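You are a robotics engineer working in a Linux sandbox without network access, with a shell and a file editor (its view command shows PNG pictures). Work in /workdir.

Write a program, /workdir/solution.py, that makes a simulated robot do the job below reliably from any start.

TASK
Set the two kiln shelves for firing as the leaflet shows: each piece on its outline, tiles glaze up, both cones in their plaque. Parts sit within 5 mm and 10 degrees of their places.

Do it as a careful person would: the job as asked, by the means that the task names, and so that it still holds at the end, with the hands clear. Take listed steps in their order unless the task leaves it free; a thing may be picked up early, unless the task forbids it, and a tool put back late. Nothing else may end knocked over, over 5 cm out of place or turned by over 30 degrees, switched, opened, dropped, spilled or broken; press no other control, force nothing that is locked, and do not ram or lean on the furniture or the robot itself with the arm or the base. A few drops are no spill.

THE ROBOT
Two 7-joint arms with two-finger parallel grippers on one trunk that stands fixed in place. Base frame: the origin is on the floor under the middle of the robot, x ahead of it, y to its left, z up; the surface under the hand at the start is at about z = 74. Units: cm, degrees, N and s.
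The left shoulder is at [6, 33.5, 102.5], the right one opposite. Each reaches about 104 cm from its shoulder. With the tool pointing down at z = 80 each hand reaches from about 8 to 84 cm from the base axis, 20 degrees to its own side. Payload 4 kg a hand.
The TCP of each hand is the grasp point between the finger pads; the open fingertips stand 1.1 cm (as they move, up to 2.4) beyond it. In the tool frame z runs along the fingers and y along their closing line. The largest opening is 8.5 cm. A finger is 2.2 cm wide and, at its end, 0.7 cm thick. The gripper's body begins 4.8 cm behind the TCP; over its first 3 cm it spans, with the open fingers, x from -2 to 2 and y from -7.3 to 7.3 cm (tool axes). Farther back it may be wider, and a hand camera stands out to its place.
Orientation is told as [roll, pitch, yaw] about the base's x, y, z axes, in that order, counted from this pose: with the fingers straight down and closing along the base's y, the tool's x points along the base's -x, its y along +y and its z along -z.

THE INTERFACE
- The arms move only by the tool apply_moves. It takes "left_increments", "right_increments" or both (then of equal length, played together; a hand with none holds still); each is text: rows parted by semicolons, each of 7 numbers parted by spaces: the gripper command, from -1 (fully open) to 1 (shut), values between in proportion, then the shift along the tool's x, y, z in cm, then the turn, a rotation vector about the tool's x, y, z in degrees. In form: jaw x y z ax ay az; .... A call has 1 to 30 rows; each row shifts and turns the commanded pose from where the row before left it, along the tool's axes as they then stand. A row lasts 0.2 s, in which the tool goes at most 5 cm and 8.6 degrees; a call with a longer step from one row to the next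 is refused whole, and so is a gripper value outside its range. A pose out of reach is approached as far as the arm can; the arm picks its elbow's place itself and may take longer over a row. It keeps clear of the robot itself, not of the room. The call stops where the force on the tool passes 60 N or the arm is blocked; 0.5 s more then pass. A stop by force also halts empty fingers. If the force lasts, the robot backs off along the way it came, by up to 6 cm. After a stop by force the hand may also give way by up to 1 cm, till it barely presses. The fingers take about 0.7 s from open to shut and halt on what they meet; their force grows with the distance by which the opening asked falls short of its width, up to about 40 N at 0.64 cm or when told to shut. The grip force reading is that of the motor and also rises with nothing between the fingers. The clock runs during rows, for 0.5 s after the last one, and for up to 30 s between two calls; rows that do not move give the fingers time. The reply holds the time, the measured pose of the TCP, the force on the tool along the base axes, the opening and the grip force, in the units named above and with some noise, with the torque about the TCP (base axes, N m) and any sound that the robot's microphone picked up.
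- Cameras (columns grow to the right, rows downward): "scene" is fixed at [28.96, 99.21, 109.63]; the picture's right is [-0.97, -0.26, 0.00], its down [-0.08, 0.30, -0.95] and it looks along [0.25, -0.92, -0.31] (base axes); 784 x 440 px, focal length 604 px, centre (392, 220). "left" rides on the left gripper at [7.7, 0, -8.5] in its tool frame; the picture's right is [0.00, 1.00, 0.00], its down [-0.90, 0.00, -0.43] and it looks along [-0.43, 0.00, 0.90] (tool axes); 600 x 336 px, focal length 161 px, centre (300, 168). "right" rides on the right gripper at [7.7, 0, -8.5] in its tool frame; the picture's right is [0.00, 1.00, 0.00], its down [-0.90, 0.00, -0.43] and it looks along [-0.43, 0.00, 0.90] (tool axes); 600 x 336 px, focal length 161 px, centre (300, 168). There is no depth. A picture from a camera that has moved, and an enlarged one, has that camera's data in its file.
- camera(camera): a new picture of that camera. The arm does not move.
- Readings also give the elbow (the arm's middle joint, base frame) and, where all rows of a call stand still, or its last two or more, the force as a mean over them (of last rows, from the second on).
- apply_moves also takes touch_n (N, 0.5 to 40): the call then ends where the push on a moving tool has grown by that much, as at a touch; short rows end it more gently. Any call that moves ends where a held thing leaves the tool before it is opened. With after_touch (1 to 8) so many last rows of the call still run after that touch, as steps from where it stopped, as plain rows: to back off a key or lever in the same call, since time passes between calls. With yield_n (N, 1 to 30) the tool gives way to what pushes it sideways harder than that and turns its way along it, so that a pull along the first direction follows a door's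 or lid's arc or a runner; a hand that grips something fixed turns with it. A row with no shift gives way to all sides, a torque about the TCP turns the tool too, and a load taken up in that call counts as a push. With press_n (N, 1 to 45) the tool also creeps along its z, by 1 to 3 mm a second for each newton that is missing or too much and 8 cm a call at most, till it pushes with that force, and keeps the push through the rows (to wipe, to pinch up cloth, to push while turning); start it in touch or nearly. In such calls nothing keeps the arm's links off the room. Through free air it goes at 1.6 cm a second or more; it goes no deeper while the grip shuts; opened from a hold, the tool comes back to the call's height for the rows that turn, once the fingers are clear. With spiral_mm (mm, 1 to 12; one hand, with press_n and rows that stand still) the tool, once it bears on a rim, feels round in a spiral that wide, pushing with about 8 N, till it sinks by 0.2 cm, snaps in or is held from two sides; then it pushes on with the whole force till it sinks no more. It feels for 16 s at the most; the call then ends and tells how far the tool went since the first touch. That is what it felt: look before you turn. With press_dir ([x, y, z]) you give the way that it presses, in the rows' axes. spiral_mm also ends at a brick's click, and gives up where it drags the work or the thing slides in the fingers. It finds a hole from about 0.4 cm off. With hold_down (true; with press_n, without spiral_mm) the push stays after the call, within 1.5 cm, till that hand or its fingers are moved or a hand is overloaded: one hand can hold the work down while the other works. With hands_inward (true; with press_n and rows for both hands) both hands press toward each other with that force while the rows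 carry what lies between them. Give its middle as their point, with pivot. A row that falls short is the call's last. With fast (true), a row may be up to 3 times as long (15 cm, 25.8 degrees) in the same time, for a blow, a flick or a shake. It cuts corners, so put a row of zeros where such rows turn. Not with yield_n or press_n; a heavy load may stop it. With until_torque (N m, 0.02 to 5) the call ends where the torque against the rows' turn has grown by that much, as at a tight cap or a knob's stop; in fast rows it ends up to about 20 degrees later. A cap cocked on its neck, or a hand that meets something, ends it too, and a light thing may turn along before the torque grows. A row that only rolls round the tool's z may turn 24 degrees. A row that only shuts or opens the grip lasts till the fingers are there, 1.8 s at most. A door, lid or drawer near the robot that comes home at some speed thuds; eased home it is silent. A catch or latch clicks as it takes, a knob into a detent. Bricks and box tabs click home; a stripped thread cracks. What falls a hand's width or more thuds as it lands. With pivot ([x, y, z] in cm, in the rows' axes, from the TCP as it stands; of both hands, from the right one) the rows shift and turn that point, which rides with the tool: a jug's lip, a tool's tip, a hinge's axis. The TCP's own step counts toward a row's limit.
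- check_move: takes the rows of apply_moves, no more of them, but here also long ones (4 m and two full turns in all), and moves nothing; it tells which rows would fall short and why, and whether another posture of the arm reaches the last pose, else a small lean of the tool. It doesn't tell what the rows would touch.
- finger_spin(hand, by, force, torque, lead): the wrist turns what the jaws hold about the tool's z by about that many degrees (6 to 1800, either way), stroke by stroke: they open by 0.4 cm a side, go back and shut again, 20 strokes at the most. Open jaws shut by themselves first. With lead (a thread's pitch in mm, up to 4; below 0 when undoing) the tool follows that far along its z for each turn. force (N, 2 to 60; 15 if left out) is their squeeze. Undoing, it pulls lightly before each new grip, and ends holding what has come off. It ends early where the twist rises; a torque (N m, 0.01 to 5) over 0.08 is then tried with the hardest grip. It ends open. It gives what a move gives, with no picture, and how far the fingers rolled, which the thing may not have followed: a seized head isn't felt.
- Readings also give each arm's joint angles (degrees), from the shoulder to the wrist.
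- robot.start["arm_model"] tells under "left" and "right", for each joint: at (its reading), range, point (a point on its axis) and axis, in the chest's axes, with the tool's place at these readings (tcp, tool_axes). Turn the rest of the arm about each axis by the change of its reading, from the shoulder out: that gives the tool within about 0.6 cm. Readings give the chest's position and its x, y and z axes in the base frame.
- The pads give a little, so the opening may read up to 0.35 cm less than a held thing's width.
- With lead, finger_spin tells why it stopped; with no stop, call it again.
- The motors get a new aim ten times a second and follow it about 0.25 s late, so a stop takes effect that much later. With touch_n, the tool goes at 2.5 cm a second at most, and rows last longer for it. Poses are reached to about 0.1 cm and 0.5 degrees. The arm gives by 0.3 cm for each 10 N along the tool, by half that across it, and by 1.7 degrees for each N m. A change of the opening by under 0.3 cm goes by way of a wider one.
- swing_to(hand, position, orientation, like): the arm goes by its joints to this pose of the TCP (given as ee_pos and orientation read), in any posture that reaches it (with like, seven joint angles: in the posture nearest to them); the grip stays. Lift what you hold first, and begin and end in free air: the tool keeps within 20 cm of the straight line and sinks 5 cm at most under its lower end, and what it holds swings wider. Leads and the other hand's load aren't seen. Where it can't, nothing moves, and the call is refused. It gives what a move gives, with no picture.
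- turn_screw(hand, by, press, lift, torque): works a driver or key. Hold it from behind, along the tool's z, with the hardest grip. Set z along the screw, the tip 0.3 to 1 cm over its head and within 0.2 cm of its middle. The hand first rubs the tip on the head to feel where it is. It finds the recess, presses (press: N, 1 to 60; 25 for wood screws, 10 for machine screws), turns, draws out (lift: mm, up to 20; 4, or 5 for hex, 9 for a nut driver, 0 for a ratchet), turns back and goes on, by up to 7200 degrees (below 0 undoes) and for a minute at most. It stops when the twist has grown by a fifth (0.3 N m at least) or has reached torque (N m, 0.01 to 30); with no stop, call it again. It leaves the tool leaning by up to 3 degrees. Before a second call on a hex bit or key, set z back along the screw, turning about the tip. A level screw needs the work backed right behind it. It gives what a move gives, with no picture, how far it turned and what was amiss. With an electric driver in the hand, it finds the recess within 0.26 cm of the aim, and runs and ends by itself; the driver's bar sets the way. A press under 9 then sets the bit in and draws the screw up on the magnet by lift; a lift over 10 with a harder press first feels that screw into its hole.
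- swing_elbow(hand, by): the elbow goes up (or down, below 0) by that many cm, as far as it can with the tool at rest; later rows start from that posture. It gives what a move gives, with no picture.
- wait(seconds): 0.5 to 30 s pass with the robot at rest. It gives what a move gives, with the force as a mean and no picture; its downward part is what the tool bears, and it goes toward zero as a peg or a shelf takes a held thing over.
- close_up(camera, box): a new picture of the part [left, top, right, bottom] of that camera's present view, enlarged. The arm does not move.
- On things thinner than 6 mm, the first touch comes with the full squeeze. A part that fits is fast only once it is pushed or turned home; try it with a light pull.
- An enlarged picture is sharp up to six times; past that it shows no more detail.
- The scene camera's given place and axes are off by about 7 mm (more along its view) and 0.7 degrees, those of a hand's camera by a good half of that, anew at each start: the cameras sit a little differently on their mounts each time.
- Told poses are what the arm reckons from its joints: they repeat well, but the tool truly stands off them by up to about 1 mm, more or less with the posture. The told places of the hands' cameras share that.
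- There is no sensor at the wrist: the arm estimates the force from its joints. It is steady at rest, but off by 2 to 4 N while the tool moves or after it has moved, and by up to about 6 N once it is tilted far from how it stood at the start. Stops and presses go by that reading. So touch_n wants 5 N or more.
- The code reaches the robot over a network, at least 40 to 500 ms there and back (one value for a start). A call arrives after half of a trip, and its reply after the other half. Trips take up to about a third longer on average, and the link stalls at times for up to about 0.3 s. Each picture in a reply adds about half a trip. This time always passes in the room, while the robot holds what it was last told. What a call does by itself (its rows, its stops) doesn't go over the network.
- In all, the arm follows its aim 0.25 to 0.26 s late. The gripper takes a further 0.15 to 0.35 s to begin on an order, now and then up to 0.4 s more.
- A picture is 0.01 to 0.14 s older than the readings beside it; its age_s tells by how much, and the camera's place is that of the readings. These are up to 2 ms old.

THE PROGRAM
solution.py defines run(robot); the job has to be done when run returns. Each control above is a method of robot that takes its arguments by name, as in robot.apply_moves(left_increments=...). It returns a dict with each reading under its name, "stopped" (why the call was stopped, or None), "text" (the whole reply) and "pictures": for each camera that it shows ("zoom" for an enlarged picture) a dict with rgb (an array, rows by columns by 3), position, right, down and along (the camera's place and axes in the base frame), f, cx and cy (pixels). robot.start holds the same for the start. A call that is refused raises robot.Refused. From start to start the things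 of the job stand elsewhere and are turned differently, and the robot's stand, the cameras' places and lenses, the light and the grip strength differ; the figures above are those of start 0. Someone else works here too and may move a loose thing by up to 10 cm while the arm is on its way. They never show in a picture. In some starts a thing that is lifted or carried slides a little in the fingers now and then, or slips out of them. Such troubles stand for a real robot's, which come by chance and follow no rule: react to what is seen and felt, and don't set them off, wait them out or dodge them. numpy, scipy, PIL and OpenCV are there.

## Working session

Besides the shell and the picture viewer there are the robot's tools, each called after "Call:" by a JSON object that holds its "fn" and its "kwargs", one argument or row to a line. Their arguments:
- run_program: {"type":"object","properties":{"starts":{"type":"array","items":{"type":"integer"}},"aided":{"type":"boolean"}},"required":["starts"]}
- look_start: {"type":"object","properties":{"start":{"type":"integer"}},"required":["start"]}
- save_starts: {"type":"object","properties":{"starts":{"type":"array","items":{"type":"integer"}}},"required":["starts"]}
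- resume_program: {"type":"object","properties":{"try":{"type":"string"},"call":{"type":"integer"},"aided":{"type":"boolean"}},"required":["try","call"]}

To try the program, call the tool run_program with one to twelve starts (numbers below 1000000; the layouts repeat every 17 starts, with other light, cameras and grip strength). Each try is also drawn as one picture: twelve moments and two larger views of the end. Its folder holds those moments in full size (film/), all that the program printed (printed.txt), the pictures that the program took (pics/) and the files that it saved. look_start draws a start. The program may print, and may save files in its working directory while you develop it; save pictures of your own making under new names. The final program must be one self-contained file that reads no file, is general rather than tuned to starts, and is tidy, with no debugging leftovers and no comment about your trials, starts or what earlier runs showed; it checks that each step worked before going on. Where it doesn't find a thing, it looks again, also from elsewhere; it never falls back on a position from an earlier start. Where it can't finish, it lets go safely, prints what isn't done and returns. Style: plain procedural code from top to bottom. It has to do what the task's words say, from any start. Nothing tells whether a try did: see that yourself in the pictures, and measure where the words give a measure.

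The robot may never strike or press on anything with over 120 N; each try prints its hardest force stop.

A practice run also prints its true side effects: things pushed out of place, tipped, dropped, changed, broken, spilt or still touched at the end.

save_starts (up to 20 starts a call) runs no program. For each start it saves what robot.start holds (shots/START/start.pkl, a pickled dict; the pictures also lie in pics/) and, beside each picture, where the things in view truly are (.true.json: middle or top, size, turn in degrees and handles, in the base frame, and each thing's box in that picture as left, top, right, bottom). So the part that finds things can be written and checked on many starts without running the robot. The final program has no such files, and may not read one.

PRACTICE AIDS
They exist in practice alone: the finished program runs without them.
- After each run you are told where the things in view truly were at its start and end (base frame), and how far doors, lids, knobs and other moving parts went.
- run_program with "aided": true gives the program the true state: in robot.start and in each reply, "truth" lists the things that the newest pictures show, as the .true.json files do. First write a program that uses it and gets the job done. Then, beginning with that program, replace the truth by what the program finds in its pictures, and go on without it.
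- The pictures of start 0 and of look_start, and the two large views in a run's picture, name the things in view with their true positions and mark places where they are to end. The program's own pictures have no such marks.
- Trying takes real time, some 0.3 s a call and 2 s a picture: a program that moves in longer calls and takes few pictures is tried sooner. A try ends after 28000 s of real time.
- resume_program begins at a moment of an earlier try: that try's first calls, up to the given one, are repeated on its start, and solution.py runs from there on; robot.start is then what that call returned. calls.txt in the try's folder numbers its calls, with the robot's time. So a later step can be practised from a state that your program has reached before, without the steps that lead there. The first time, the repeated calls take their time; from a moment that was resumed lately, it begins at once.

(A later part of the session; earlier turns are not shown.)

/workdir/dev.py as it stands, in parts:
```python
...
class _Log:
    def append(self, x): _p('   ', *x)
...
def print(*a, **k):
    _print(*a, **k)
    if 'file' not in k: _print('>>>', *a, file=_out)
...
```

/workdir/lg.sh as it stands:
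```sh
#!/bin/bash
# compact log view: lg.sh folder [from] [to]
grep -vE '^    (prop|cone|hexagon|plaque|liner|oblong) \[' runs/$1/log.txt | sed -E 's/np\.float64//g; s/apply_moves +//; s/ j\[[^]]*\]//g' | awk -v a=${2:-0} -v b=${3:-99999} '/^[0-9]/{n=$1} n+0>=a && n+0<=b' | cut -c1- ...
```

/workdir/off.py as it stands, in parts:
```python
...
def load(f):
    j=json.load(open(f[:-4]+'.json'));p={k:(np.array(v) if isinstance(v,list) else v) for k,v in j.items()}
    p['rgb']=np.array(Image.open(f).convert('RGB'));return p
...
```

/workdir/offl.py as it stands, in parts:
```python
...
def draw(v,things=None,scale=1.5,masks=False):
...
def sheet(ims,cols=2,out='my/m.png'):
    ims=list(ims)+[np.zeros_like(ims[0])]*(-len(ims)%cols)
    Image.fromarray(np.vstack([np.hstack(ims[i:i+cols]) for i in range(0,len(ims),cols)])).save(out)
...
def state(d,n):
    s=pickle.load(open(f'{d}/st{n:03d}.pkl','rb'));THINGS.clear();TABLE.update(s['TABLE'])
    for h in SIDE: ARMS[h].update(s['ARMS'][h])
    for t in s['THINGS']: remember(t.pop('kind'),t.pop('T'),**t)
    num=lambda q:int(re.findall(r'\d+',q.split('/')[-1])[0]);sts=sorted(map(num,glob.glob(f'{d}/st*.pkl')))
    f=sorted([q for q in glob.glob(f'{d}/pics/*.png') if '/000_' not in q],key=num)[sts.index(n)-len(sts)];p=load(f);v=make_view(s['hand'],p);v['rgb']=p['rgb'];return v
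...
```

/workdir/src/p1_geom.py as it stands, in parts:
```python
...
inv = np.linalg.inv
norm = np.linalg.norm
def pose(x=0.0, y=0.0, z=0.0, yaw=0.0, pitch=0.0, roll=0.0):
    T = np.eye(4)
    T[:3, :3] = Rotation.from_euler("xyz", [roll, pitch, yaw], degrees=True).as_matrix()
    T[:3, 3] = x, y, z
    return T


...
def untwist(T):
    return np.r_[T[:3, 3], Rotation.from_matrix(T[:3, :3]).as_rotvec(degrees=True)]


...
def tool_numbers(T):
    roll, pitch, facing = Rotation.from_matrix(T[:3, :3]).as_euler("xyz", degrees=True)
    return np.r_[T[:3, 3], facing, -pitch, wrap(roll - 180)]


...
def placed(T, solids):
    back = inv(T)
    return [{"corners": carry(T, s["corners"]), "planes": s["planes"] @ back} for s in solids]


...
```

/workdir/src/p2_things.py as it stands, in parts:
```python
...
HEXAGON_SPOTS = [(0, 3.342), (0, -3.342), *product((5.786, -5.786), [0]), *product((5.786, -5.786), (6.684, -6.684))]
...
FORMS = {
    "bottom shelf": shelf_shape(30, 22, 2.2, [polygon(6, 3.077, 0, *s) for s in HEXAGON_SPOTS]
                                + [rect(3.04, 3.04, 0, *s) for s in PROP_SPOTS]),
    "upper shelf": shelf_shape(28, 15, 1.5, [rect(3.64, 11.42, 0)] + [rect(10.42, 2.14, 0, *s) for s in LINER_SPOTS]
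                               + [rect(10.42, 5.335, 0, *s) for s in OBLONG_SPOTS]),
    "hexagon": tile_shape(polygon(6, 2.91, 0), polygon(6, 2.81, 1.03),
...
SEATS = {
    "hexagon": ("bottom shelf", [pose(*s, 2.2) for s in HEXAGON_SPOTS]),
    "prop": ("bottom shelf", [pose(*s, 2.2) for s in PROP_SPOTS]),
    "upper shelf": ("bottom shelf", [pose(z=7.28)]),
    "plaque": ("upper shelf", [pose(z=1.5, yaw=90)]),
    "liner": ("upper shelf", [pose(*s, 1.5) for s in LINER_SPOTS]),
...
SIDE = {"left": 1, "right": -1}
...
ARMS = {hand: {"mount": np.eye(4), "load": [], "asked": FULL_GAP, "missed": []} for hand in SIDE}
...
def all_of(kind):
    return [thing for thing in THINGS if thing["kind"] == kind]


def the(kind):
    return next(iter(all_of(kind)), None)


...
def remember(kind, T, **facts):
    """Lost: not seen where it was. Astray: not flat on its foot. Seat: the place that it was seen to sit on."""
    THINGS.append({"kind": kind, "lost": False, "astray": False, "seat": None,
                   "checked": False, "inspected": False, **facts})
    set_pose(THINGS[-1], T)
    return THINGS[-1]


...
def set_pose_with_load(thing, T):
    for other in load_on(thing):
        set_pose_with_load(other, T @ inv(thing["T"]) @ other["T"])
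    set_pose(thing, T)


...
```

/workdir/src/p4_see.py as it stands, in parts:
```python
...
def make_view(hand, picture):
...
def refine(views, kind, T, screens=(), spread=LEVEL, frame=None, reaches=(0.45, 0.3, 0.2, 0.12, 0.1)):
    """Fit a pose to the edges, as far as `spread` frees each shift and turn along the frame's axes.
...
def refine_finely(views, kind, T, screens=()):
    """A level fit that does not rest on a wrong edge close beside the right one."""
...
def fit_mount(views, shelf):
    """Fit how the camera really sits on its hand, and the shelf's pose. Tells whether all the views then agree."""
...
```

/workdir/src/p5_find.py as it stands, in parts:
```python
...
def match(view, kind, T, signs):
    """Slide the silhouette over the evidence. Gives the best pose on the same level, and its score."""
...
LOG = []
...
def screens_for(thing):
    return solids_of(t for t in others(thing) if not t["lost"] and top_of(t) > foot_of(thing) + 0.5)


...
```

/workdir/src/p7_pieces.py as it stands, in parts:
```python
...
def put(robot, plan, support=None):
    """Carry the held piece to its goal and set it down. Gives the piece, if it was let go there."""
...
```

View /workdir/my/m.png

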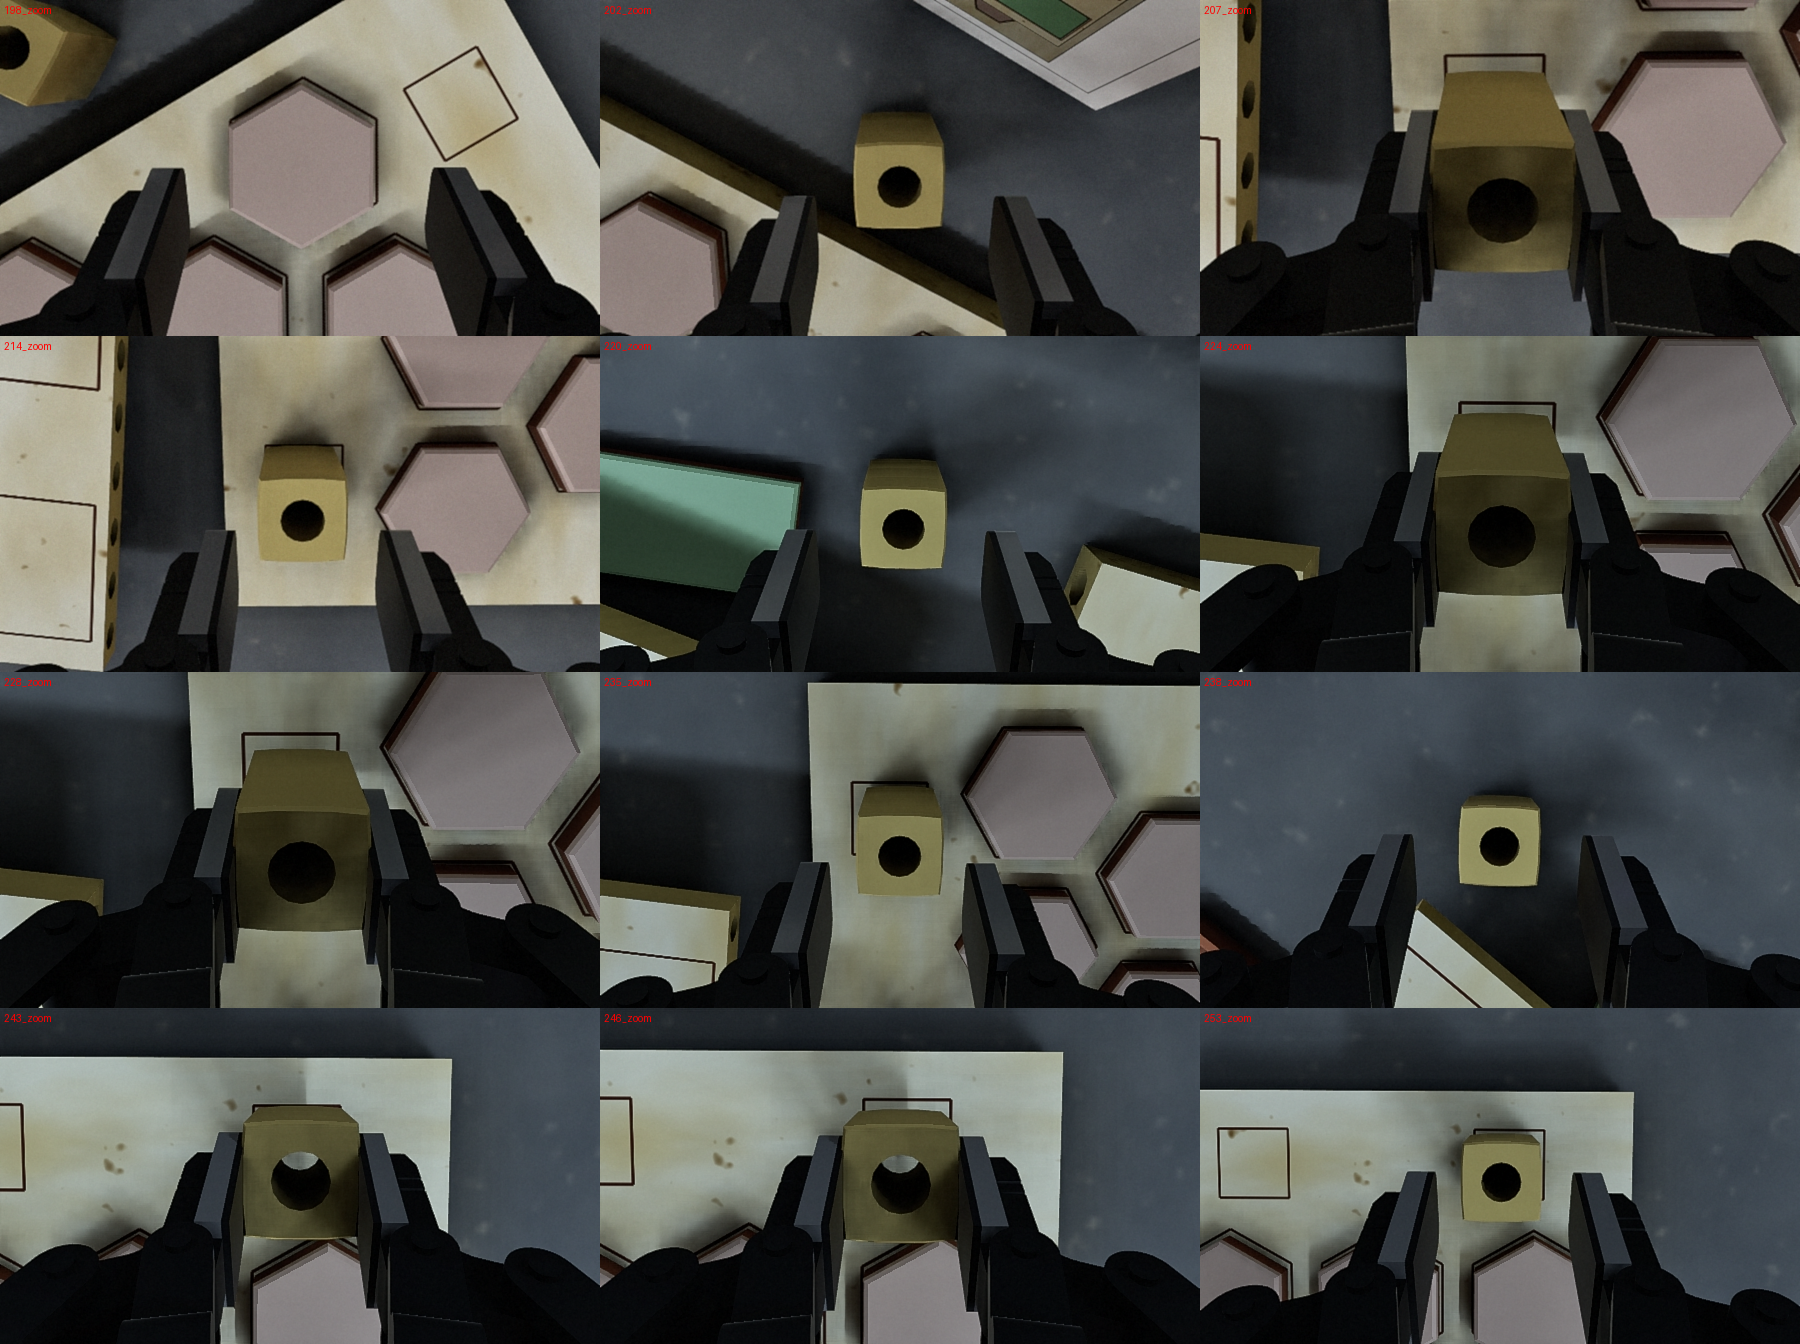

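```bash
cd /workdir && cat off.py | head -30; cat > t22.py <<'E'
from offl import *
d='runs/042_start76/pics/'
s=pickle.load(open(sorted(glob.glob('runs/039_start63/st*.pkl'))[20],'rb'))
for h in SIDE: ARMS[h].update(camera=s['ARMS'][h]['camera'],at=pose(0,SIDE[h]*200,200),gap=8.5)
def V(n,hand,gap=8.5):
    p=load(d+n+'.png');ARMS[hand]['gap']=gap
    o='left' if hand=='right' else 'right';ARMS[o]['at']=pose(0,300,300)
    v=make_view(hand,p);v['rgb']=p['rgb'];return v
U=remember('upper shelf',pose(56.6,17.2,77.5,-96));B=remember('bottom shelf',pose(60,-15.3,74,-90))
vl=[V(n+'_zoom','left') for n in ('029','031','034','036')]
print(fit_mount(vl,U),LOG[-1],U['T'][:3,3])
vr=[V(n+'_zoom','right') for n in ('040','043','045','048')]
print(fit_mount(vr,B),LOG[-1],B['T'][:3,3])
B0=B['T'].copy()
ims=[]
for n,h,g in (('208_right','right',2.8),('213_right','right',3.4),('225_left','left',2.8),('229_left','left',2.8),('234_left','left',3.4),('244_left','left',2.8),('247_left','left',2.8),('252_left','left',3.4),('265_right','right',2.8)):
    v=V(n,h,g)
    scr=[s for sp in HEXAGON_SPOTS for s in placed(B0@pose(*sp,2.2),FORMS['hexagon']['solids'])]+U['solids']
    T,sh=refine_finely([v],'bottom shelf',B0,scr)
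    T6,s6=refine([v],'bottom shelf',T,scr,spread=(1,1,1,2,2,2))
    print(n,untwist(inv(B0)@T).round(2),round(sh,2),untwist(inv(B0)@T6).round(2),round(s6,2))
    ims.append(draw(v,[{**B,'T':T}],1.5))
sheet(ims[2:8],2)
E
python3 t22.py
```

```text
import json,glob,numpy as np,cv2
from PIL import Image
def load(f):
    j=json.load(open(f[:-4]+'.json'));p={k:(np.array(v) if isinstance(v,list) else v) for k,v in j.items()}
    p['rgb']=np.array(Image.open(f).convert('RGB'));return p
def proj(pic,P):
    d=np.asarray(P,float)-pic['position'];z=d@pic['along']
    return np.stack([pic['cx']+pic['f']*(d@pic['right'])/z,pic['cy']+pic['f']*(d@pic['down'])/z],-1)
def back(pic,uv,z):
    uv=np.asarray(uv,float)
    d=pic['along']+((uv[...,:1]-pic['cx'])*pic['right']+(uv[...,1:]-pic['cy'])*pic['down'])/pic['f']
    return pic['position']+d*((z-pic['position'][2])/d[...,2:])
True ('mount', array([-0.09,  0.56, -0.89, -0.4 , -0.17, -0.23,  0.11, -0.02,  0.14, -0.73]), [(np.float64(0.01), np.float64(1.0)), (np.float64(0.01), np.float64(1.0)), (np.float64(0.01), np.float64(1.0)), (np.float64(0.01), np.float64(1.0))]) [56.56706626 17.09461225 77.63844954]
True ('mount', array([-0.45,  0.09,  0.12,  0.03,  0.07,  0.29, -0.03,  0.03, -0.14,  0.19]), [(np.float64(0.01), np.float64(1.0)), (np.float64(0.01), np.float64(1.0)), (np.float64(0.01), np.float64(1.0)), (np.float64(0.02), np.float64(1.0))]) [ 60.03180769 -15.27031498  73.86091784]
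208_right [-0.04 -0.03  0.    0.    0.   -0.05] 0.81 [ 0.01 -0.04 -0.04  0.01  0.13  0.01] 0.83
213_right [-0.06 -0.02  0.    0.    0.   -0.06] 0.86 [-0.03 -0.02 -0.03  0.02  0.13 -0.04] 0.88
225_left [ 0.52 -0.22  0.    0.    0.   -0.22] 0.79 [ 0.13 -0.2   0.27  0.06  0.05 -0.14] 0.93
229_left [ 0.53 -0.21  0.    0.    0.   -0.13] 0.71 [ 0.12 -0.21  0.29  0.05  0.09 -0.1 ] 0.89
234_left [ 0.46 -0.2   0.    0.    0.   -0.21] 0.66 [ 0.12 -0.17  0.35  0.08  0.24 -0.13] 0.86
244_left [ 0.2   0.15  0.    0.    0.   -0.15] 0.74 [ 0.21 -0.11  0.27  0.14 -0.1  -0.2 ] 0.88
247_left [ 0.22  0.14  0.    0.    0.   -0.08] 0.76 [ 0.23 -0.13  0.31  0.04 -0.04 -0.1 ] 0.89
252_left [ 0.2   0.03  0.    0.    0.   -0.2 ] 0.77 [ 0.22 -0.1   0.2   0.21 -0.37 -0.28] 0.88
265_right [-0.08  0.02  0.    0.    0.    0.09] 0.7 [-0.04  0.02  0.06  0.22  0.01  0.03] 0.67
```

View /workdir/my/m.png

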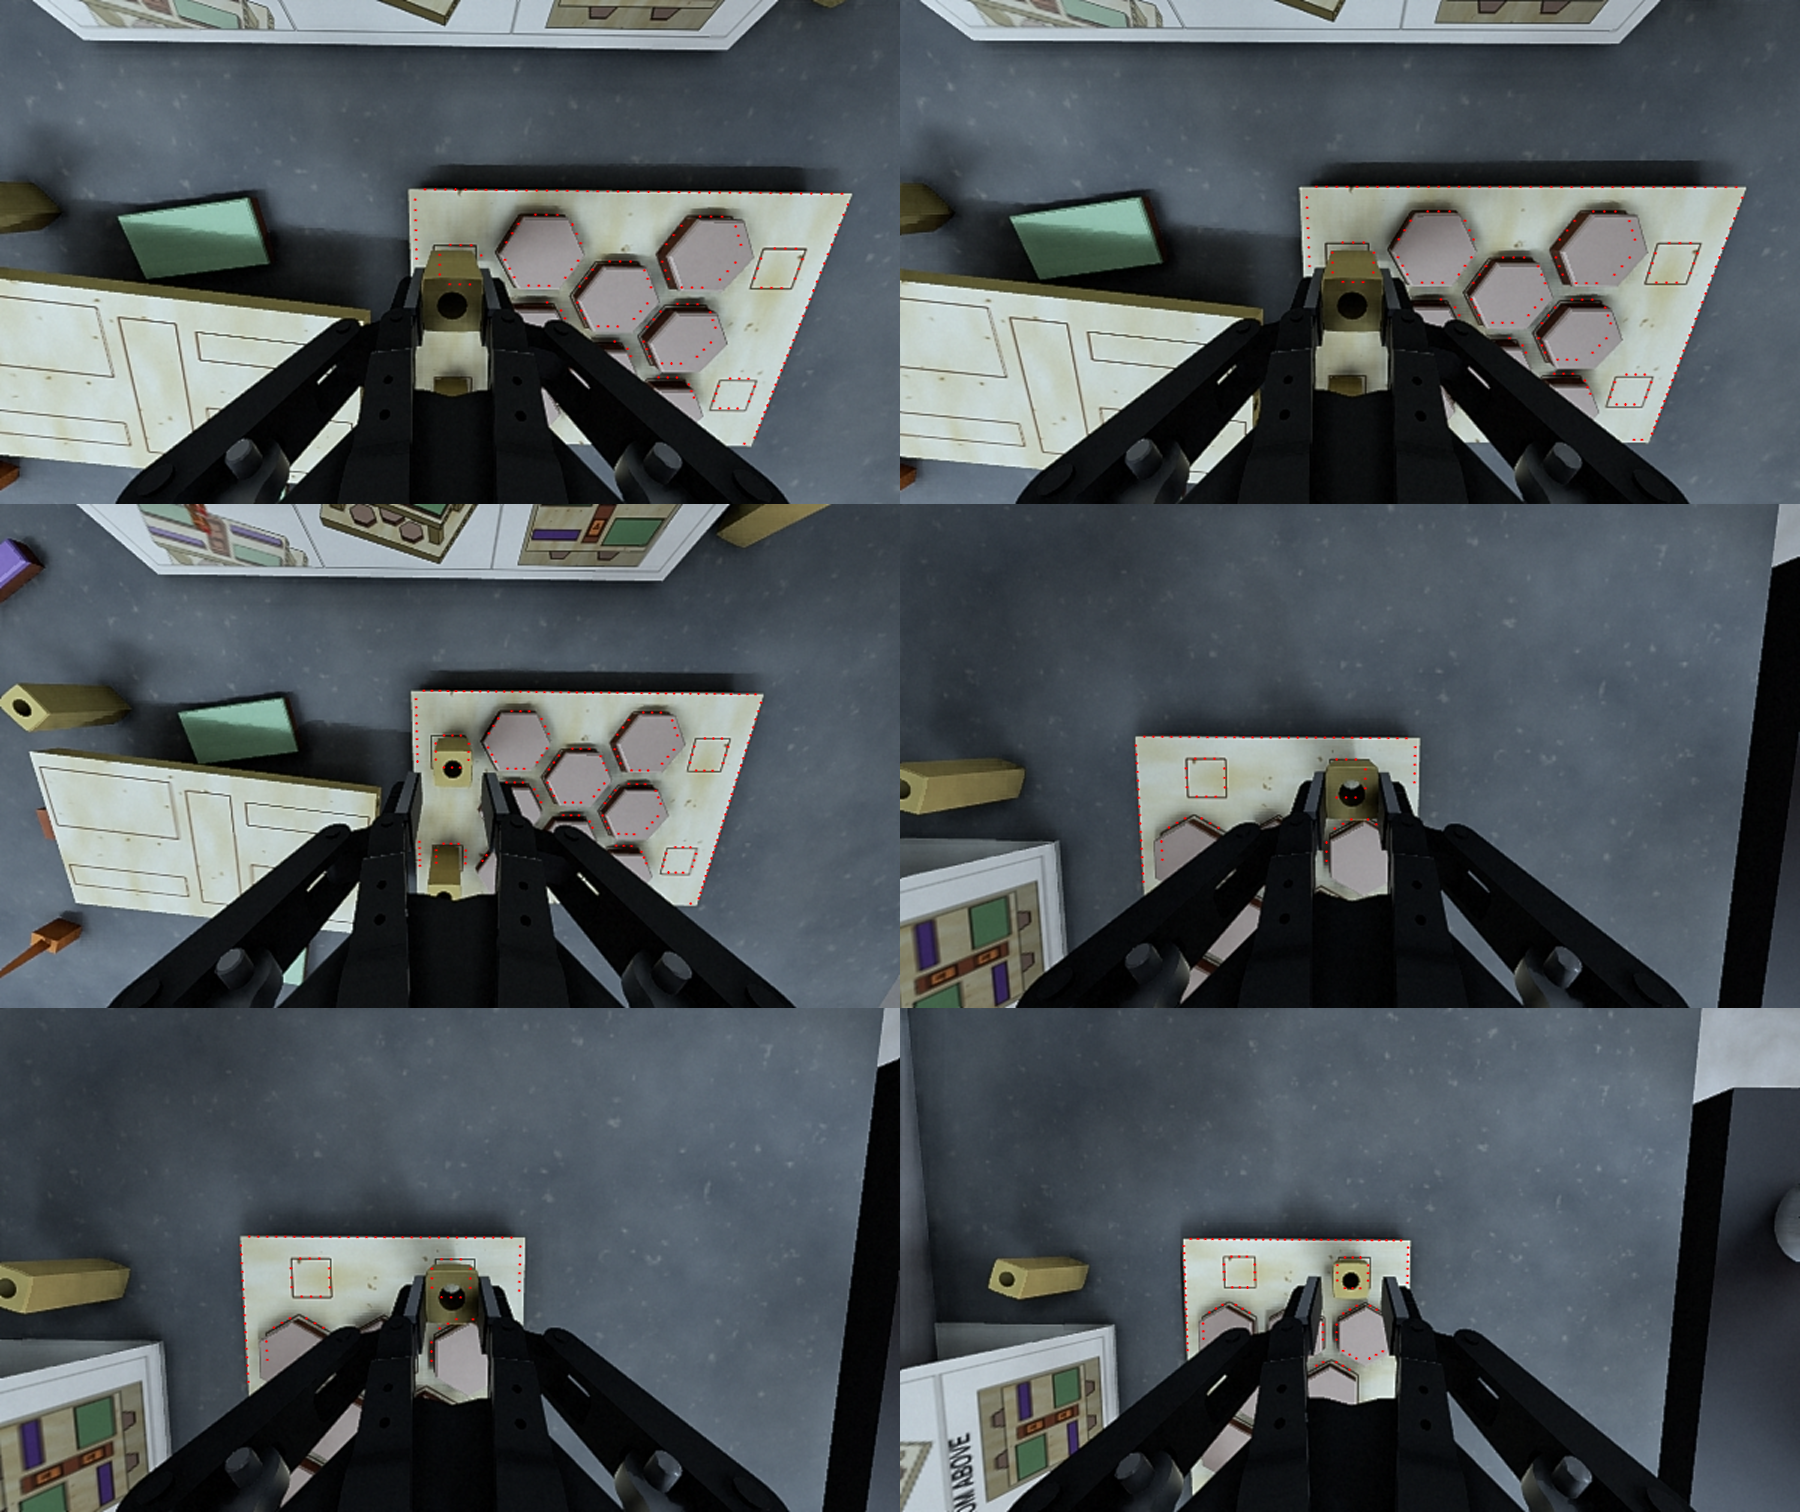

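```bash
cd /workdir && for d in runs/038_start* runs/039_start*; do echo -n "${d#runs/} "; python3 - $d <<'E'
import sys,re,numpy as np
t=open(sys.argv[1]+'/log.txt').read()
m=re.findall(r'mount \[([^\]]*)\]',t); z=[float(x.split()[8]) for x in m]; mz=[float(x.split()[2]) for x in m]
f=lambda p:[float(x) for x in re.findall(p,t)]
print('dz',z,'mz',mz,'plaque seat',f(r'seat plaque 0 \[ *([\d.]+)'),'inspect',f(r'inspect plaque 0 [\d.]+ \w+ \[ *([\d.]+)'),'tiles',f(r'inspect (?:liner|oblong) \d [\d.]+ \w+ \[ *([\d.]+)')[:4])
E
done
```

```text
038_start51 dz [-0.09, -0.14] mz [0.63, -0.27] plaque seat [0.1, 0.31] inspect [0.32] tiles [0.05, 0.09, 0.16, 0.13]
038_start52 dz [-0.02, -0.14] mz [-0.15, 0.06] plaque seat [0.08] inspect [0.23] tiles [0.06, 0.18, 0.21, 0.08]
038_start53 dz [-0.2, -0.08] mz [0.65, -0.7] plaque seat [0.17] inspect [0.22] tiles [0.35, 0.28, 0.3, 0.16]
038_start54 dz [-0.01, -0.08] mz [0.44, 0.0] plaque seat [0.12, 0.34] inspect [0.36] tiles [0.19, 0.15, 0.05, 0.08]
038_start55 dz [-0.03, 0.0] mz [-0.73, -0.58] plaque seat [0.09, 0.31] inspect [0.3] tiles [0.2, 0.21, 0.2, 0.07]
038_start56 dz [0.05, -0.07] mz [-0.41, -0.35] plaque seat [0.1] inspect [0.1] tiles [0.1, 0.09, 0.15, 0.13]
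038_start57 dz [-0.03, -0.09] mz [-0.54, -0.31] plaque seat [0.02] inspect [0.09] tiles [0.09, 0.2, 0.14, 0.16]
038_start58 dz [0.09, -0.09] mz [-0.68, 0.64] plaque seat [0.22] inspect [0.14] tiles [0.18, 0.14, 0.17, 0.07]
038_start59 dz [-0.14, -0.07] mz [-0.15, -0.96] plaque seat [0.12, 0.1] inspect [0.16] tiles [0.22, 0.23, 0.08, 0.25]
038_start60 dz [-0.02, 0.02] mz [-0.36, 0.31] plaque seat [0.12, 0.3] inspect [0.34] tiles [0.08, 0.1, 0.01, 0.14]
038_start61 dz [-0.11, -0.05] mz [0.94, -0.41] plaque seat [0.08] inspect [0.11] tiles [0.21, 0.41, 0.28, 0.08]
038_start62 dz [-0.11, -0.0] mz [0.08, 0.08] plaque seat [0.17, 0.44, 0.11] inspect [0.46, 0.19] tiles [0.32, 0.11, 0.29, 0.24]
039_start63 dz [-0.07, -0.04] mz [-0.29, 0.73] plaque seat [0.12, 0.18] inspect [0.17, 0.1] tiles [0.19, 0.36, 0.06, 0.18]
039_start64 dz [-0.13, -0.06] mz [-0.06, -0.32] plaque seat [0.05] inspect [0.04] tiles [0.22, 0.16, 0.04, 0.13]
039_start65 dz [-0.02, -0.04] mz [0.01, 0.52] plaque seat [0.1] inspect [0.2] tiles [0.17, 0.04, 0.08, 0.09]
039_start66 dz [-0.12, -0.05] mz [0.31, 1.03] plaque seat [0.26, 0.31] inspect [0.33] tiles [0.12, 0.33, 0.11, 0.04]
039_start67 dz [-0.09, -0.07] mz [-0.17, 1.01] plaque seat [0.07] inspect [0.24] tiles [0.23, 0.21, 0.18, 0.05]
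039_start68 dz [0.03, -0.1] mz [-0.31, -0.35] plaque seat [0.14] inspect [0.27] tiles [0.07, 0.19, 0.1, 0.2]
039_start69 dz [0.09, 0.0] mz [-0.43, 0.17] plaque seat [0.11, 0.17] inspect [0.15, 0.16] tiles [0.02, 0.15, 0.04, 0.03]
039_start70 dz [0.04, -0.1] mz [-0.06, 0.16] plaque seat [0.24] inspect [0.28] tiles [0.18, 0.23, 0.12, 0.11]
039_start71 dz [0.08, -0.07] mz [-0.02, -0.37] plaque seat [0.22] inspect [0.13] tiles [0.16, 0.35, 0.03, 0.13]
039_start72 dz [-0.02, -0.09] mz [-0.5, -0.64] plaque seat [0.16] inspect [0.26] tiles [0.25, 0.09, 0.25, 0.18]
039_start73 dz [-0.05, 0.01] mz [-0.24, -1.07] plaque seat [0.08, 0.14] inspect [0.14] tiles [0.06, 0.31, 0.22, 0.17]
039_start74 dz [-0.03, -0.01] mz [-0.75, 0.06] plaque seat [0.1, 0.08] inspect [0.17] tiles [0.22, 0.02, 0.06, 0.06]
```

```bash
cd /workdir && nproc && cat > t23.py <<'E'
from offl import *
from multiprocessing import Pool
def one(d):
    L=open(d+'/log.txt').read().split('\n');cams=[];cl=[];last=None;low=None;put={};rows=[];insp={}
    for l in L:
        m=re.match(r'(\d+) (camera|close_up)',l)
        if m: (cams if m.group(2)=='camera' else cl).append(int(m.group(1)))
        if re.match(r' +measure \w+ shelf',l): last=cams[-1]
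        if 'lowered to' in l: low=last
        m=re.match(r' +seat (\w+) (\d)',l)
        if m and low: put[m.group(1),int(m.group(2))]=low;low=None
        m=re.match(r' +inspect (\w+) (\d)',l)
        if m and (m.group(1),int(m.group(2))) in put and m.group(1)!='cone':
            k=(m.group(1),int(m.group(2)));insp.setdefault(tuple(cl[-2:]),[]).append((k,put.pop(k)))
    for ns,items in insp.items():
        views=[state(d,n) for n in ns];name=SEATS[items[0][0][0]][0];sh=the(name)
        T=refine(views,name,sh['T'],screens_for(sh),spread=(1,1,.3,0,0,15))[0];set_pose_with_load(sh,T)
        errs={}
        for (kind,seat),n in items:
            p=[p for p in all_of(kind) if p['seat']==seat]
            if p:
                P,s=refine_finely(views,kind,p[0]['T'],screens_for(p[0]))
                if s>.6: errs[kind,seat,n]=(inv(T)@P)[:2,3]-SEATS[kind][1][seat][:2,3]
        for (kind,seat,n),e in errs.items():
            v=state(d,n);sh=the(name);arm=ARMS[v['hand']];scr=[*placed(arm['at'],arm['load']),*screens_for(sh)]
            A,sa=refine_finely([v],name,sh['T'],scr)
            out=[]
            for sp in ((1,1,.3,0,0,15),(1,1,.3,.5,.5,15)):
                Bf,sb=refine([v],name,sh['T'],scr,spread=sp)
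                s=SEATS[kind][1][seat];out+=[(inv(Bf)@A@s)[:3,3]-s[:3,3],sb]
            rows.append((d,kind,seat,n,v['hand'],e,sa,*out,(inv(A)@arm['at'])[:3,:3],tool_numbers(arm['at'])))
    return rows
if __name__=='__main__':
    ds=sorted(glob.glob(sys.argv[1]))
    rows=sum(Pool(4).map(one,ds),[]);pickle.dump(rows,open('my/t23.pkl','wb'))
    for kind in ('hexagon','prop','plaque','liner','oblong'):
        R=[r for r in rows if r[1]==kind];e=np.array([r[5] for r in R]);
        print(kind,len(R),'rms',np.sqrt((e**2).sum(1).mean()).round(3),'max',norm(e,axis=1).max().round(2),'share',np.mean([r[6] for r in R]).round(2))
        for k in (7,9):
            p=np.array([r[k][:2] for r in R]);z=np.array([r[k][2] for r in R])
            print('   pred rms',np.sqrt((p**2).sum(1).mean()).round(3),'slope',((e*p).sum()/(p*p).sum()).round(2),'after',np.sqrt(((e-p)**2).sum(1).mean()).round(3),'max',norm(e-p,axis=1).max().round(2),'z',z.mean().round(2),z.std().round(2),'share',np.mean([r[k+1] for r in R]).round(2))
E
time OMP_NUM_THREADS=1 python3 t23.py 'runs/03[89]_start*'
```

```text
2
hexagon 178 rms 0.099 max 0.29 share 0.97
   pred rms 0.015 slope 0.2 after 0.1 max 0.29 z 0.03 0.02 share 0.99
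   pred rms 0.016 slope 0.28 after 0.1 max 0.29 z 0.03 0.02 share 0.99
prop 98 rms 0.135 max 0.42 share 0.89
   pred rms 0.069 slope 1.19 after 0.109 max 0.29 z 0.03 0.06 share 0.93
   pred rms 0.071 slope 1.17 after 0.107 max 0.29 z 0.03 0.06 share 0.93
plaque 24 rms 0.238 max 0.46 share 0.87
   pred rms 0.093 slope 0.54 after 0.236 max 0.47 z 0.02 0.09 share 0.99
   pred rms 0.098 slope 0.55 after 0.236 max 0.47 z 0.02 0.09 share 0.99
liner 46 rms 0.2 max 0.47 share 0.88
   pred rms 0.063 slope 0.31 after 0.204 max 0.46 z 0.01 0.1 share 0.95
   pred rms 0.064 slope 0.28 after 0.205 max 0.46 z 0.02 0.1 share 0.95
oblong 48 rms 0.153 max 0.3 share 0.88
   pred rms 0.066 slope 0.85 after 0.143 max 0.3 z 0.01 0.08 share 0.9
   pred rms 0.098 slope 0.41 after 0.158 max 0.5 z 0.0 0.1 share 0.9
real	0m43.413s
user	1m23.974s
sys	0m0.709s
```

```bash
cd /workdir && cat > t24.py <<'E'
import pickle,numpy as np
np.set_printoptions(suppress=True,linewidth=200,precision=2)
rows=pickle.load(open('my/t23.pkl','rb'))
for kind in ('hexagon','prop','plaque','liner','oblong'):
    R=[r for r in rows if r[1]==kind]
    def tool(r,v):
        x=r[11][:2,0]/np.linalg.norm(r[11][:2,0]);return np.array([v@x,v@[x[1],-x[0]]])
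    E=np.array([tool(r,r[5]-r[7][:2]) for r in R]);P=np.array([r[12][4] for r in R]);H=np.array([r[4] for r in R])
    print(kind,'mean',E.mean(0),'std',E.std(0))
    for h in ('left','right'):
        for lo,hi in ((-40,-5),(-5,5),(5,17),(17,50)):
            m=(H==h)&(P>lo)&(P<=hi)
            if m.sum(): print('   ',h,lo,hi,m.sum(),E[m].mean(0),E[m].std(0))
    if kind in('liner','plaque'):
        for r,e in zip(R,E):
            if np.linalg.norm(e)>.24: print('      ',r[0][5:],r[2],r[3],r[4],e,r[7],r[12])
E
python3 t24.py
```

```text
hexagon mean [-0.01 -0.02] std [0.08 0.05]
    right -40 -5 8 [-0.07  0.01] [0.06 0.02]
    right -5 5 116 [-0.01 -0.03] [0.07 0.05]
    right 5 17 28 [ 0.01 -0.01] [0.11 0.05]
    right 17 50 26 [-0.01  0.  ] [0.1  0.06]
prop mean [ 0.02 -0.02] std [0.08 0.07]
    left -40 -5 1 [-0.01  0.07] [0. 0.]
    left -5 5 9 [ 0.08 -0.08] [0.1  0.09]
    left 5 17 11 [ 0.04 -0.  ] [0.1  0.08]
    left 17 50 5 [0.07 0.06] [0.1  0.05]
    right -5 5 35 [ 0.03 -0.03] [0.06 0.05]
    right 5 17 23 [-0.   -0.01] [0.07 0.07]
    right 17 50 14 [-0.03 -0.01] [0.05 0.06]
plaque mean [0.01 0.03] std [0.17 0.16]
    left -40 -5 1 [-0.01  0.06] [0. 0.]
    left -5 5 10 [0.05 0.03] [0.17 0.18]
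    left 5 17 5 [-0.13  0.08] [0.22 0.16]
    left 17 50 3 [0.   0.02] [0.11 0.09]
    right -5 5 1 [0.06 0.18] [0. 0.]
    right 5 17 4 [ 0.05 -0.06] [0.06 0.12]
       038_start51 0 259 left [-0.29 -0.12] [ 0.    0.   -0.03] [ 57.38 -14.62  87.08   0.06  11.79  -0.05]
       038_start53 0 295 left [-0.25 -0.23] [0.22 0.03 0.2 ] [ 51.6   -5.7   86.88 -87.37   0.01   0.05]
       038_start54 0 344 left [ 0.33 -0.16] [-0.    0.01 -0.03] [ 31.98  -6.39  86.89 -10.4   -0.02   0.27]
       038_start55 0 284 left [-0.1   0.28] [-0.01 -0.02  0.06] [ 45.96 -15.16  87.14  36.33  -0.07   0.1 ]
       038_start60 0 289 left [0.32 0.  ] [-0.01 -0.02  0.07] [56.83 -8.84 87.04  1.08  0.49 -0.09]
       038_start62 0 270 left [-0.47  0.08] [ 0.13 -0.01  0.13] [ 57.8  -15.03  87.21  -0.05  12.12   0.12]
       039_start68 0 256 left [-0.06  0.32] [ 0.06  0.01 -0.12] [ 57.5  -14.75  87.02   0.19  12.08  -0.  ]
       039_start72 0 280 left [0.14 0.25] [ 0.01  0.02 -0.08] [ 46.06 -15.07  87.04  36.45  -0.1    0.11]
liner mean [0.02 0.01] std [0.15 0.13]
    left -5 5 14 [-0.01  0.03] [0.12 0.12]
    left 5 17 10 [-0.03  0.  ] [0.21 0.16]
    left 17 50 21 [0.07 0.02] [0.12 0.1 ]
    right -5 5 1 [-0.2  -0.31] [0. 0.]
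       038_start53 0 309 left [-0.16 -0.41] [0.04 0.11 0.17] [ 42.9  -10.08  87.15   2.05  11.96   0.15]
       038_start59 1 345 left [0.26 0.12] [ 0.05 -0.07  0.1 ] [ 64.14 -20.52  87.22 -89.54  31.95   0.15]
       038_start61 1 283 left [ 0.44 -0.12] [ 0.   -0.06  0.09] [56.46 -9.15 87.25 -7.94 11.98 -0.04]
       039_start63 1 345 right [-0.2  -0.31] [-0.   -0.03  0.04] [ 45.54 -32.95  87.1   29.91  -0.03   0.15]
       039_start70 1 284 left [ 0.24 -0.06] [ 0.02  0.1  -0.13] [59.63 -1.05 87.05  2.17  0.13 -0.21]
       039_start71 1 365 left [0.21 0.23] [ 0.02  0.06 -0.09] [  41.48  -18.44   87.05 -128.65    0.07   -0.11]
       039_start73 1 368 left [0.11 0.37] [ 0.05 -0.06  0.11] [ 62.63 -27.1   87.23 -89.78  45.18   0.05]
oblong mean [-0.02  0.  ] std [0.12 0.08]
    left -40 -5 1 [-0.15  0.07] [0. 0.]
    left -5 5 11 [-0.07  0.  ] [0.1  0.08]
    left 5 17 6 [ 0.03 -0.05] [0.12 0.07]
    left 17 50 14 [0.01 0.03] [0.09 0.09]
    right -40 -5 1 [0.14 0.03] [0. 0.]
    right -5 5 13 [-0.05 -0.02] [0.13 0.03]
    right 5 17 2 [-0.03  0.1 ] [0.05 0.03]
```

```bash
cd /workdir && for a in "038_start53 305 316" "039_start63 341 352" "039_start73 364 375" "038_start61 279 290"; do set -- $a; echo "== $1"; ./lg.sh $1 $2 $3 170; grep "seat liner\|inspect liner" runs/$1/log.txt; done
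```

```text
== 038_start53
305 506.2 left n6 [75.6, 41.16, 76.51] [0.2, 12.0, 155.3] gap 3.35 F[-0.4, 0.1, 1.0]  
306 508.0 left n3 [75.61, 41.16, 76.55] [0.2, 12.0, 155.3] gap 1.88 F[-0.6, 0.5, 0.4]  
307 512.6 left n19 [42.84, -10.25, 87.14] [-0.3, 11.8, -178.0] gap 1.88 F[-1.1, 0.5, -0.5]  
308 close_up left   
    in hand liner [ 0.02  0.07  0.01 -0.01  0.04  0.42] 0.97 1.78
309 camera left   
    measure upper shelf [51.54 -5.81 81.2 ] [0.2  0.07 0.78]
310 513.9 left n2 [43.0, -10.3, 86.52] [0.1, 12.2, -177.4] gap 1.88 F[-1.3, 0.0, -0.2]  
311 515.6 left n5 [43.03, -10.37, 85.48] [0.1, 12.2, -177.4] gap 1.88 F[-0.1, 1.1, -0.7]  
    lowered to [ 0.   -0.05  0.04]
312 517.2 left n3 [43.04, -10.37, 85.49] [0.1, 12.2, -177.4] gap 2.48 F[-0.3, 0.4, 0.2]  
313 518.4 left n3 [43.07, -10.29, 91.97] [0.0, 11.9, -177.4] gap 2.48 F[-0.8, -0.7, 0.2]  
314 camera left   
    measure liner [ 43.38 -10.25  82.7 ] [0.07 0.47 0.74]
315 close_up left   
    measure liner [ 43.41 -10.07  82.7 ] [0.19 0.37 0.99]
    measure upper shelf [51.55 -5.74 81.2 ] [0.08 0.08 0.89]
    seat liner 0 [0.17 0.02]
  plan 0.03s liner 1 ('left', [76.0, 28.9, 73.9], [0.0, -0.0, 2.6, 180.0, -0.0, 0.0], 1.4, [59.7, -1.2, 82.7], (10.5), [])
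  plan 0.03s oblong 2 ('left', [67.0, 22.5, 73.9], [0.0, -0.0, 2.2, 180.0, -0.0, 0.0], 1.4, [43.1, -2.5, 82.7], (5.8), [])
  plan 0.03s liner 1 ('left', [76.0, 28.9, 73.9], [0.0, -0.0, 2.6, 180.0, -0.0, 0.0], 1.4, [59.7, -1.2, 82.7], (10.5), [])
316 swing_elbow  520.5  
    seat liner 0 [0.17 0.02]
    seat liner 1 [0.16 1.1 ]
    inspect liner 0 0.64 False [0.35 0.41]
    inspect liner 1 0.76 False [0.28 0.83]
    seat liner 0 [0.16 0.92]
== 039_start63
341 626.4 right n6 [34.01, 17.95, 76.57] [0.3, 0.0, -89.9] gap 3.29 F[0.1, -1.7, -0.6]  
342 628.4 right n3 [33.99, 17.99, 76.54] [0.1, 0.0, -89.5] gap 1.92 F[0.7, -1.0, 0.8]  
343 632.8 right n17 [45.57, -33.01, 87.07] [-0.2, 0.1, -150.1] gap 1.89 F[1.0, -1.0, -0.4]  
344 close_up right   
    in hand liner [ 0.01  0.05  0.01  0.    0.06 -0.01] 0.98 1.87
345 camera right   
    measure upper shelf [ 50.42 -25.29  81.24] [0.2  0.29 0.94]
346 634.8 right n2 [45.46, -33.06, 86.5] [-0.2, 0.1, -149.5] gap 1.89 F[1.0, -1.8, -0.3]  
347 636.6 right n5 [45.43, -33.1, 85.31] [0.2, -0.3, -150.0] gap 1.89 F[0.7, -0.2, 0.7]  
    lowered to [ 0.05 -0.02 -0.  ]
348 638.5 right n3 [45.44, -33.1, 85.31] [0.2, -0.3, -150.0] gap 2.48 F[0.2, -0.3, 0.7]  
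349 639.8 right n3 [45.38, -33.06, 91.81] [0.2, -0.3, -150.0] gap 2.48 F[-0.2, 0.1, 0.8]  
350 camera right   
    measure liner [ 45.22 -33.01  82.74] [0.18 0.28 0.73]
351 close_up right   
    measure liner [ 45.31 -32.97  82.74] [0.1  0.35 0.99]
    measure upper shelf [ 50.44 -25.27  81.24] [0.02 0.   1.  ]
    seat liner 1 [0.14 0.07]
  plan 0.03s oblong 2 None
  plan 0.03s oblong 2 None
  plan 0.00s oblong 1 None
  rake plan 0.50s ('left', [84.9, 26.7, 78.1, -30.0, 30.0, 0.0], [-7.0, 0.0, 0.0], 0.3, None, (11.8), [])
352 645.0 right n12 [44.97, -62.04, 97.92] [-0.1, 0.0, 180.0] gap 2.48 F[1.0, -1.2, 0.9]  
    seat liner 0 [0.16 0.33]
    seat liner 1 [0.14 0.07]
    inspect liner 0 0.72 False [0.19 1.  ]
    inspect liner 1 0.64 False [0.36 0.11]
    seat liner 1 [0.18 0.03]
    inspect liner 0 0.75 False [0.2  1.13]
    inspect liner 1 0.68 False [0.36 0.24]
== 039_start73
364 662.5 left n6 [73.67, 27.24, 76.63] [0.0, 44.8, 93.1] gap 3.28 F[-0.2, 0.4, 0.3]  
365 664.4 left n3 [73.68, 27.24, 76.67] [0.0, 44.8, 93.1] gap 1.89 F[0.1, 0.9, 0.4]  
366 669.0 left n18 [62.6, -27.05, 87.24] [0.0, 45.1, 90.2] gap 1.89 F[-0.2, 1.3, 1.4]  
367 close_up left   
    gain 0.21
    in hand liner [-0.13  0.06 -0.   -0.04 -0.02  0.23] 0.83 1.5
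368 camera left   
    measure upper shelf [ 58.53 -20.04  81.29] [0.17 0.11 0.96]
369 671.9 left n2 [62.8, -27.01, 86.73] [-0.1, 45.1, 90.3] gap 1.89 F[-0.6, 0.4, 1.1]  
370 673.8 left n5 [62.71, -27.08, 85.46] [1.0, 44.9, 91.0] gap 1.89 F[-2.8, 1.0, 0.0]  
    lowered to [-0.02 -0.02  0.  ]
371 675.4 left n3 [62.72, -27.07, 85.46] [0.9, 44.9, 91.0] gap 2.48 F[-2.9, 1.2, -0.5]  
372 676.9 left n3 [62.7, -27.11, 91.92] [0.9, 44.9, 91.0] gap 2.48 F[-1.0, 1.3, 0.6]  
373 camera left   
    measure liner [ 62.74 -28.36  82.79] [0.06 0.36 0.96]
374 close_up left   
    measure liner [ 62.65 -28.26  82.79] [0.14 0.08 0.99]
    measure upper shelf [ 58.54 -20.05  81.29] [0.02 0.02 0.83]
    seat liner 1 [0.11 0.27]
  plan 0.03s oblong 2 ('left', [71.9, 12.4, 74.0], [0.6, -0.0, 2.5, 180.0, 22.0, 0.0], 1.4, [62.1, -11.8, 82.8], (8.7), [])
  plan 0.03s oblong 2 ('left', [71.9, 12.4, 74.0], [0.6, -0.0, 2.5, 180.0, 22.0, 0.0], 1.4, [62.1, -11.8, 82.8], (8.7), [])
375 swing_elbow  679.8  
    seat liner 0 [0.06 0.05]
    seat liner 1 [0.11 0.27]
    inspect liner 0 0.85 False [0.06 0.08]
    inspect liner 1 0.66 False [0.31 0.02]
    seat liner 1 [0.06 0.37]
== 038_start61
279 462.8 left n6 [76.28, 21.15, 76.73] [-0.3, 12.0, 92.9] gap 3.27 F[-0.8, -0.2, -0.1]  
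280 464.6 left n3 [76.28, 21.14, 76.75] [-0.3, 12.0, 92.9] gap 1.88 F[-0.9, 0.0, -0.1]  
281 468.9 left n17 [56.49, -9.31, 87.26] [0.0, 12.0, 172.1] gap 1.88 F[-1.1, 0.5, -0.9]  
282 close_up left   
    in hand liner [-0.02  0.03 -0.01 -0.01  0.    0.22] 0.91 1.74
283 camera left   
    measure upper shelf [ 48.13 -12.2   81.23] [0.2  0.08 0.85]
284 470.4 left n2 [56.49, -9.05, 86.64] [0.0, 11.9, 172.1] gap 1.88 F[-1.1, 0.8, 0.1]  
285 472.1 left n5 [56.57, -9.13, 85.57] [0.0, 12.0, 172.5] gap 1.88 F[-0.9, -0.1, 0.0]  
    lowered to [ 0.04 -0.01  0.11]
286 473.7 left n3 [56.57, -9.14, 85.53] [0.0, 12.0, 172.6] gap 2.48 F[-1.3, 0.0, -0.2]  
287 475.1 left n3 [56.55, -9.17, 92.06] [0.0, 12.0, 172.6] gap 2.48 F[-1.9, 0.8, -1.5]  
288 camera left   
    measure liner [57.07 -9.08 82.73] [0.19 0.13 0.97]
289 close_up left   
    measure liner [57.09 -9.21 82.73] [0.14 0.25 0.98]
    measure upper shelf [ 48.13 -12.21  81.23] [0.02 0.   0.87]
    seat liner 1 [0.2  0.12]
  plan 0.04s oblong 2 ('left', [68.8, 12.7, 74.0], [0.0, 0.0, 2.2, 0.0, -0.0, 0.0], 1.4, [40.4, -7.5, 82.7], (6.3), [])
  plan 0.05s oblong 2 ('left', [68.8, 12.7, 74.0], [0.0, 0.0, 2.2, 0.0, -0.0, 0.0], 1.4, [40.4, -7.5, 82.7], (6.3), [])
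290 480.4 left n16 [68.84, 12.76, 82.62] [0.1, -0.2, -113.1] gap 6.47 F[-0.1, 1.4, -0.1]  
    seat liner 0 [0.07 0.05]
    seat liner 1 [0.2  0.12]
    inspect liner 0 0.71 False [0.21 0.08]
    inspect liner 1 0.81 False [0.41 0.06]
    seat liner 1 [0.22 0.07]
```

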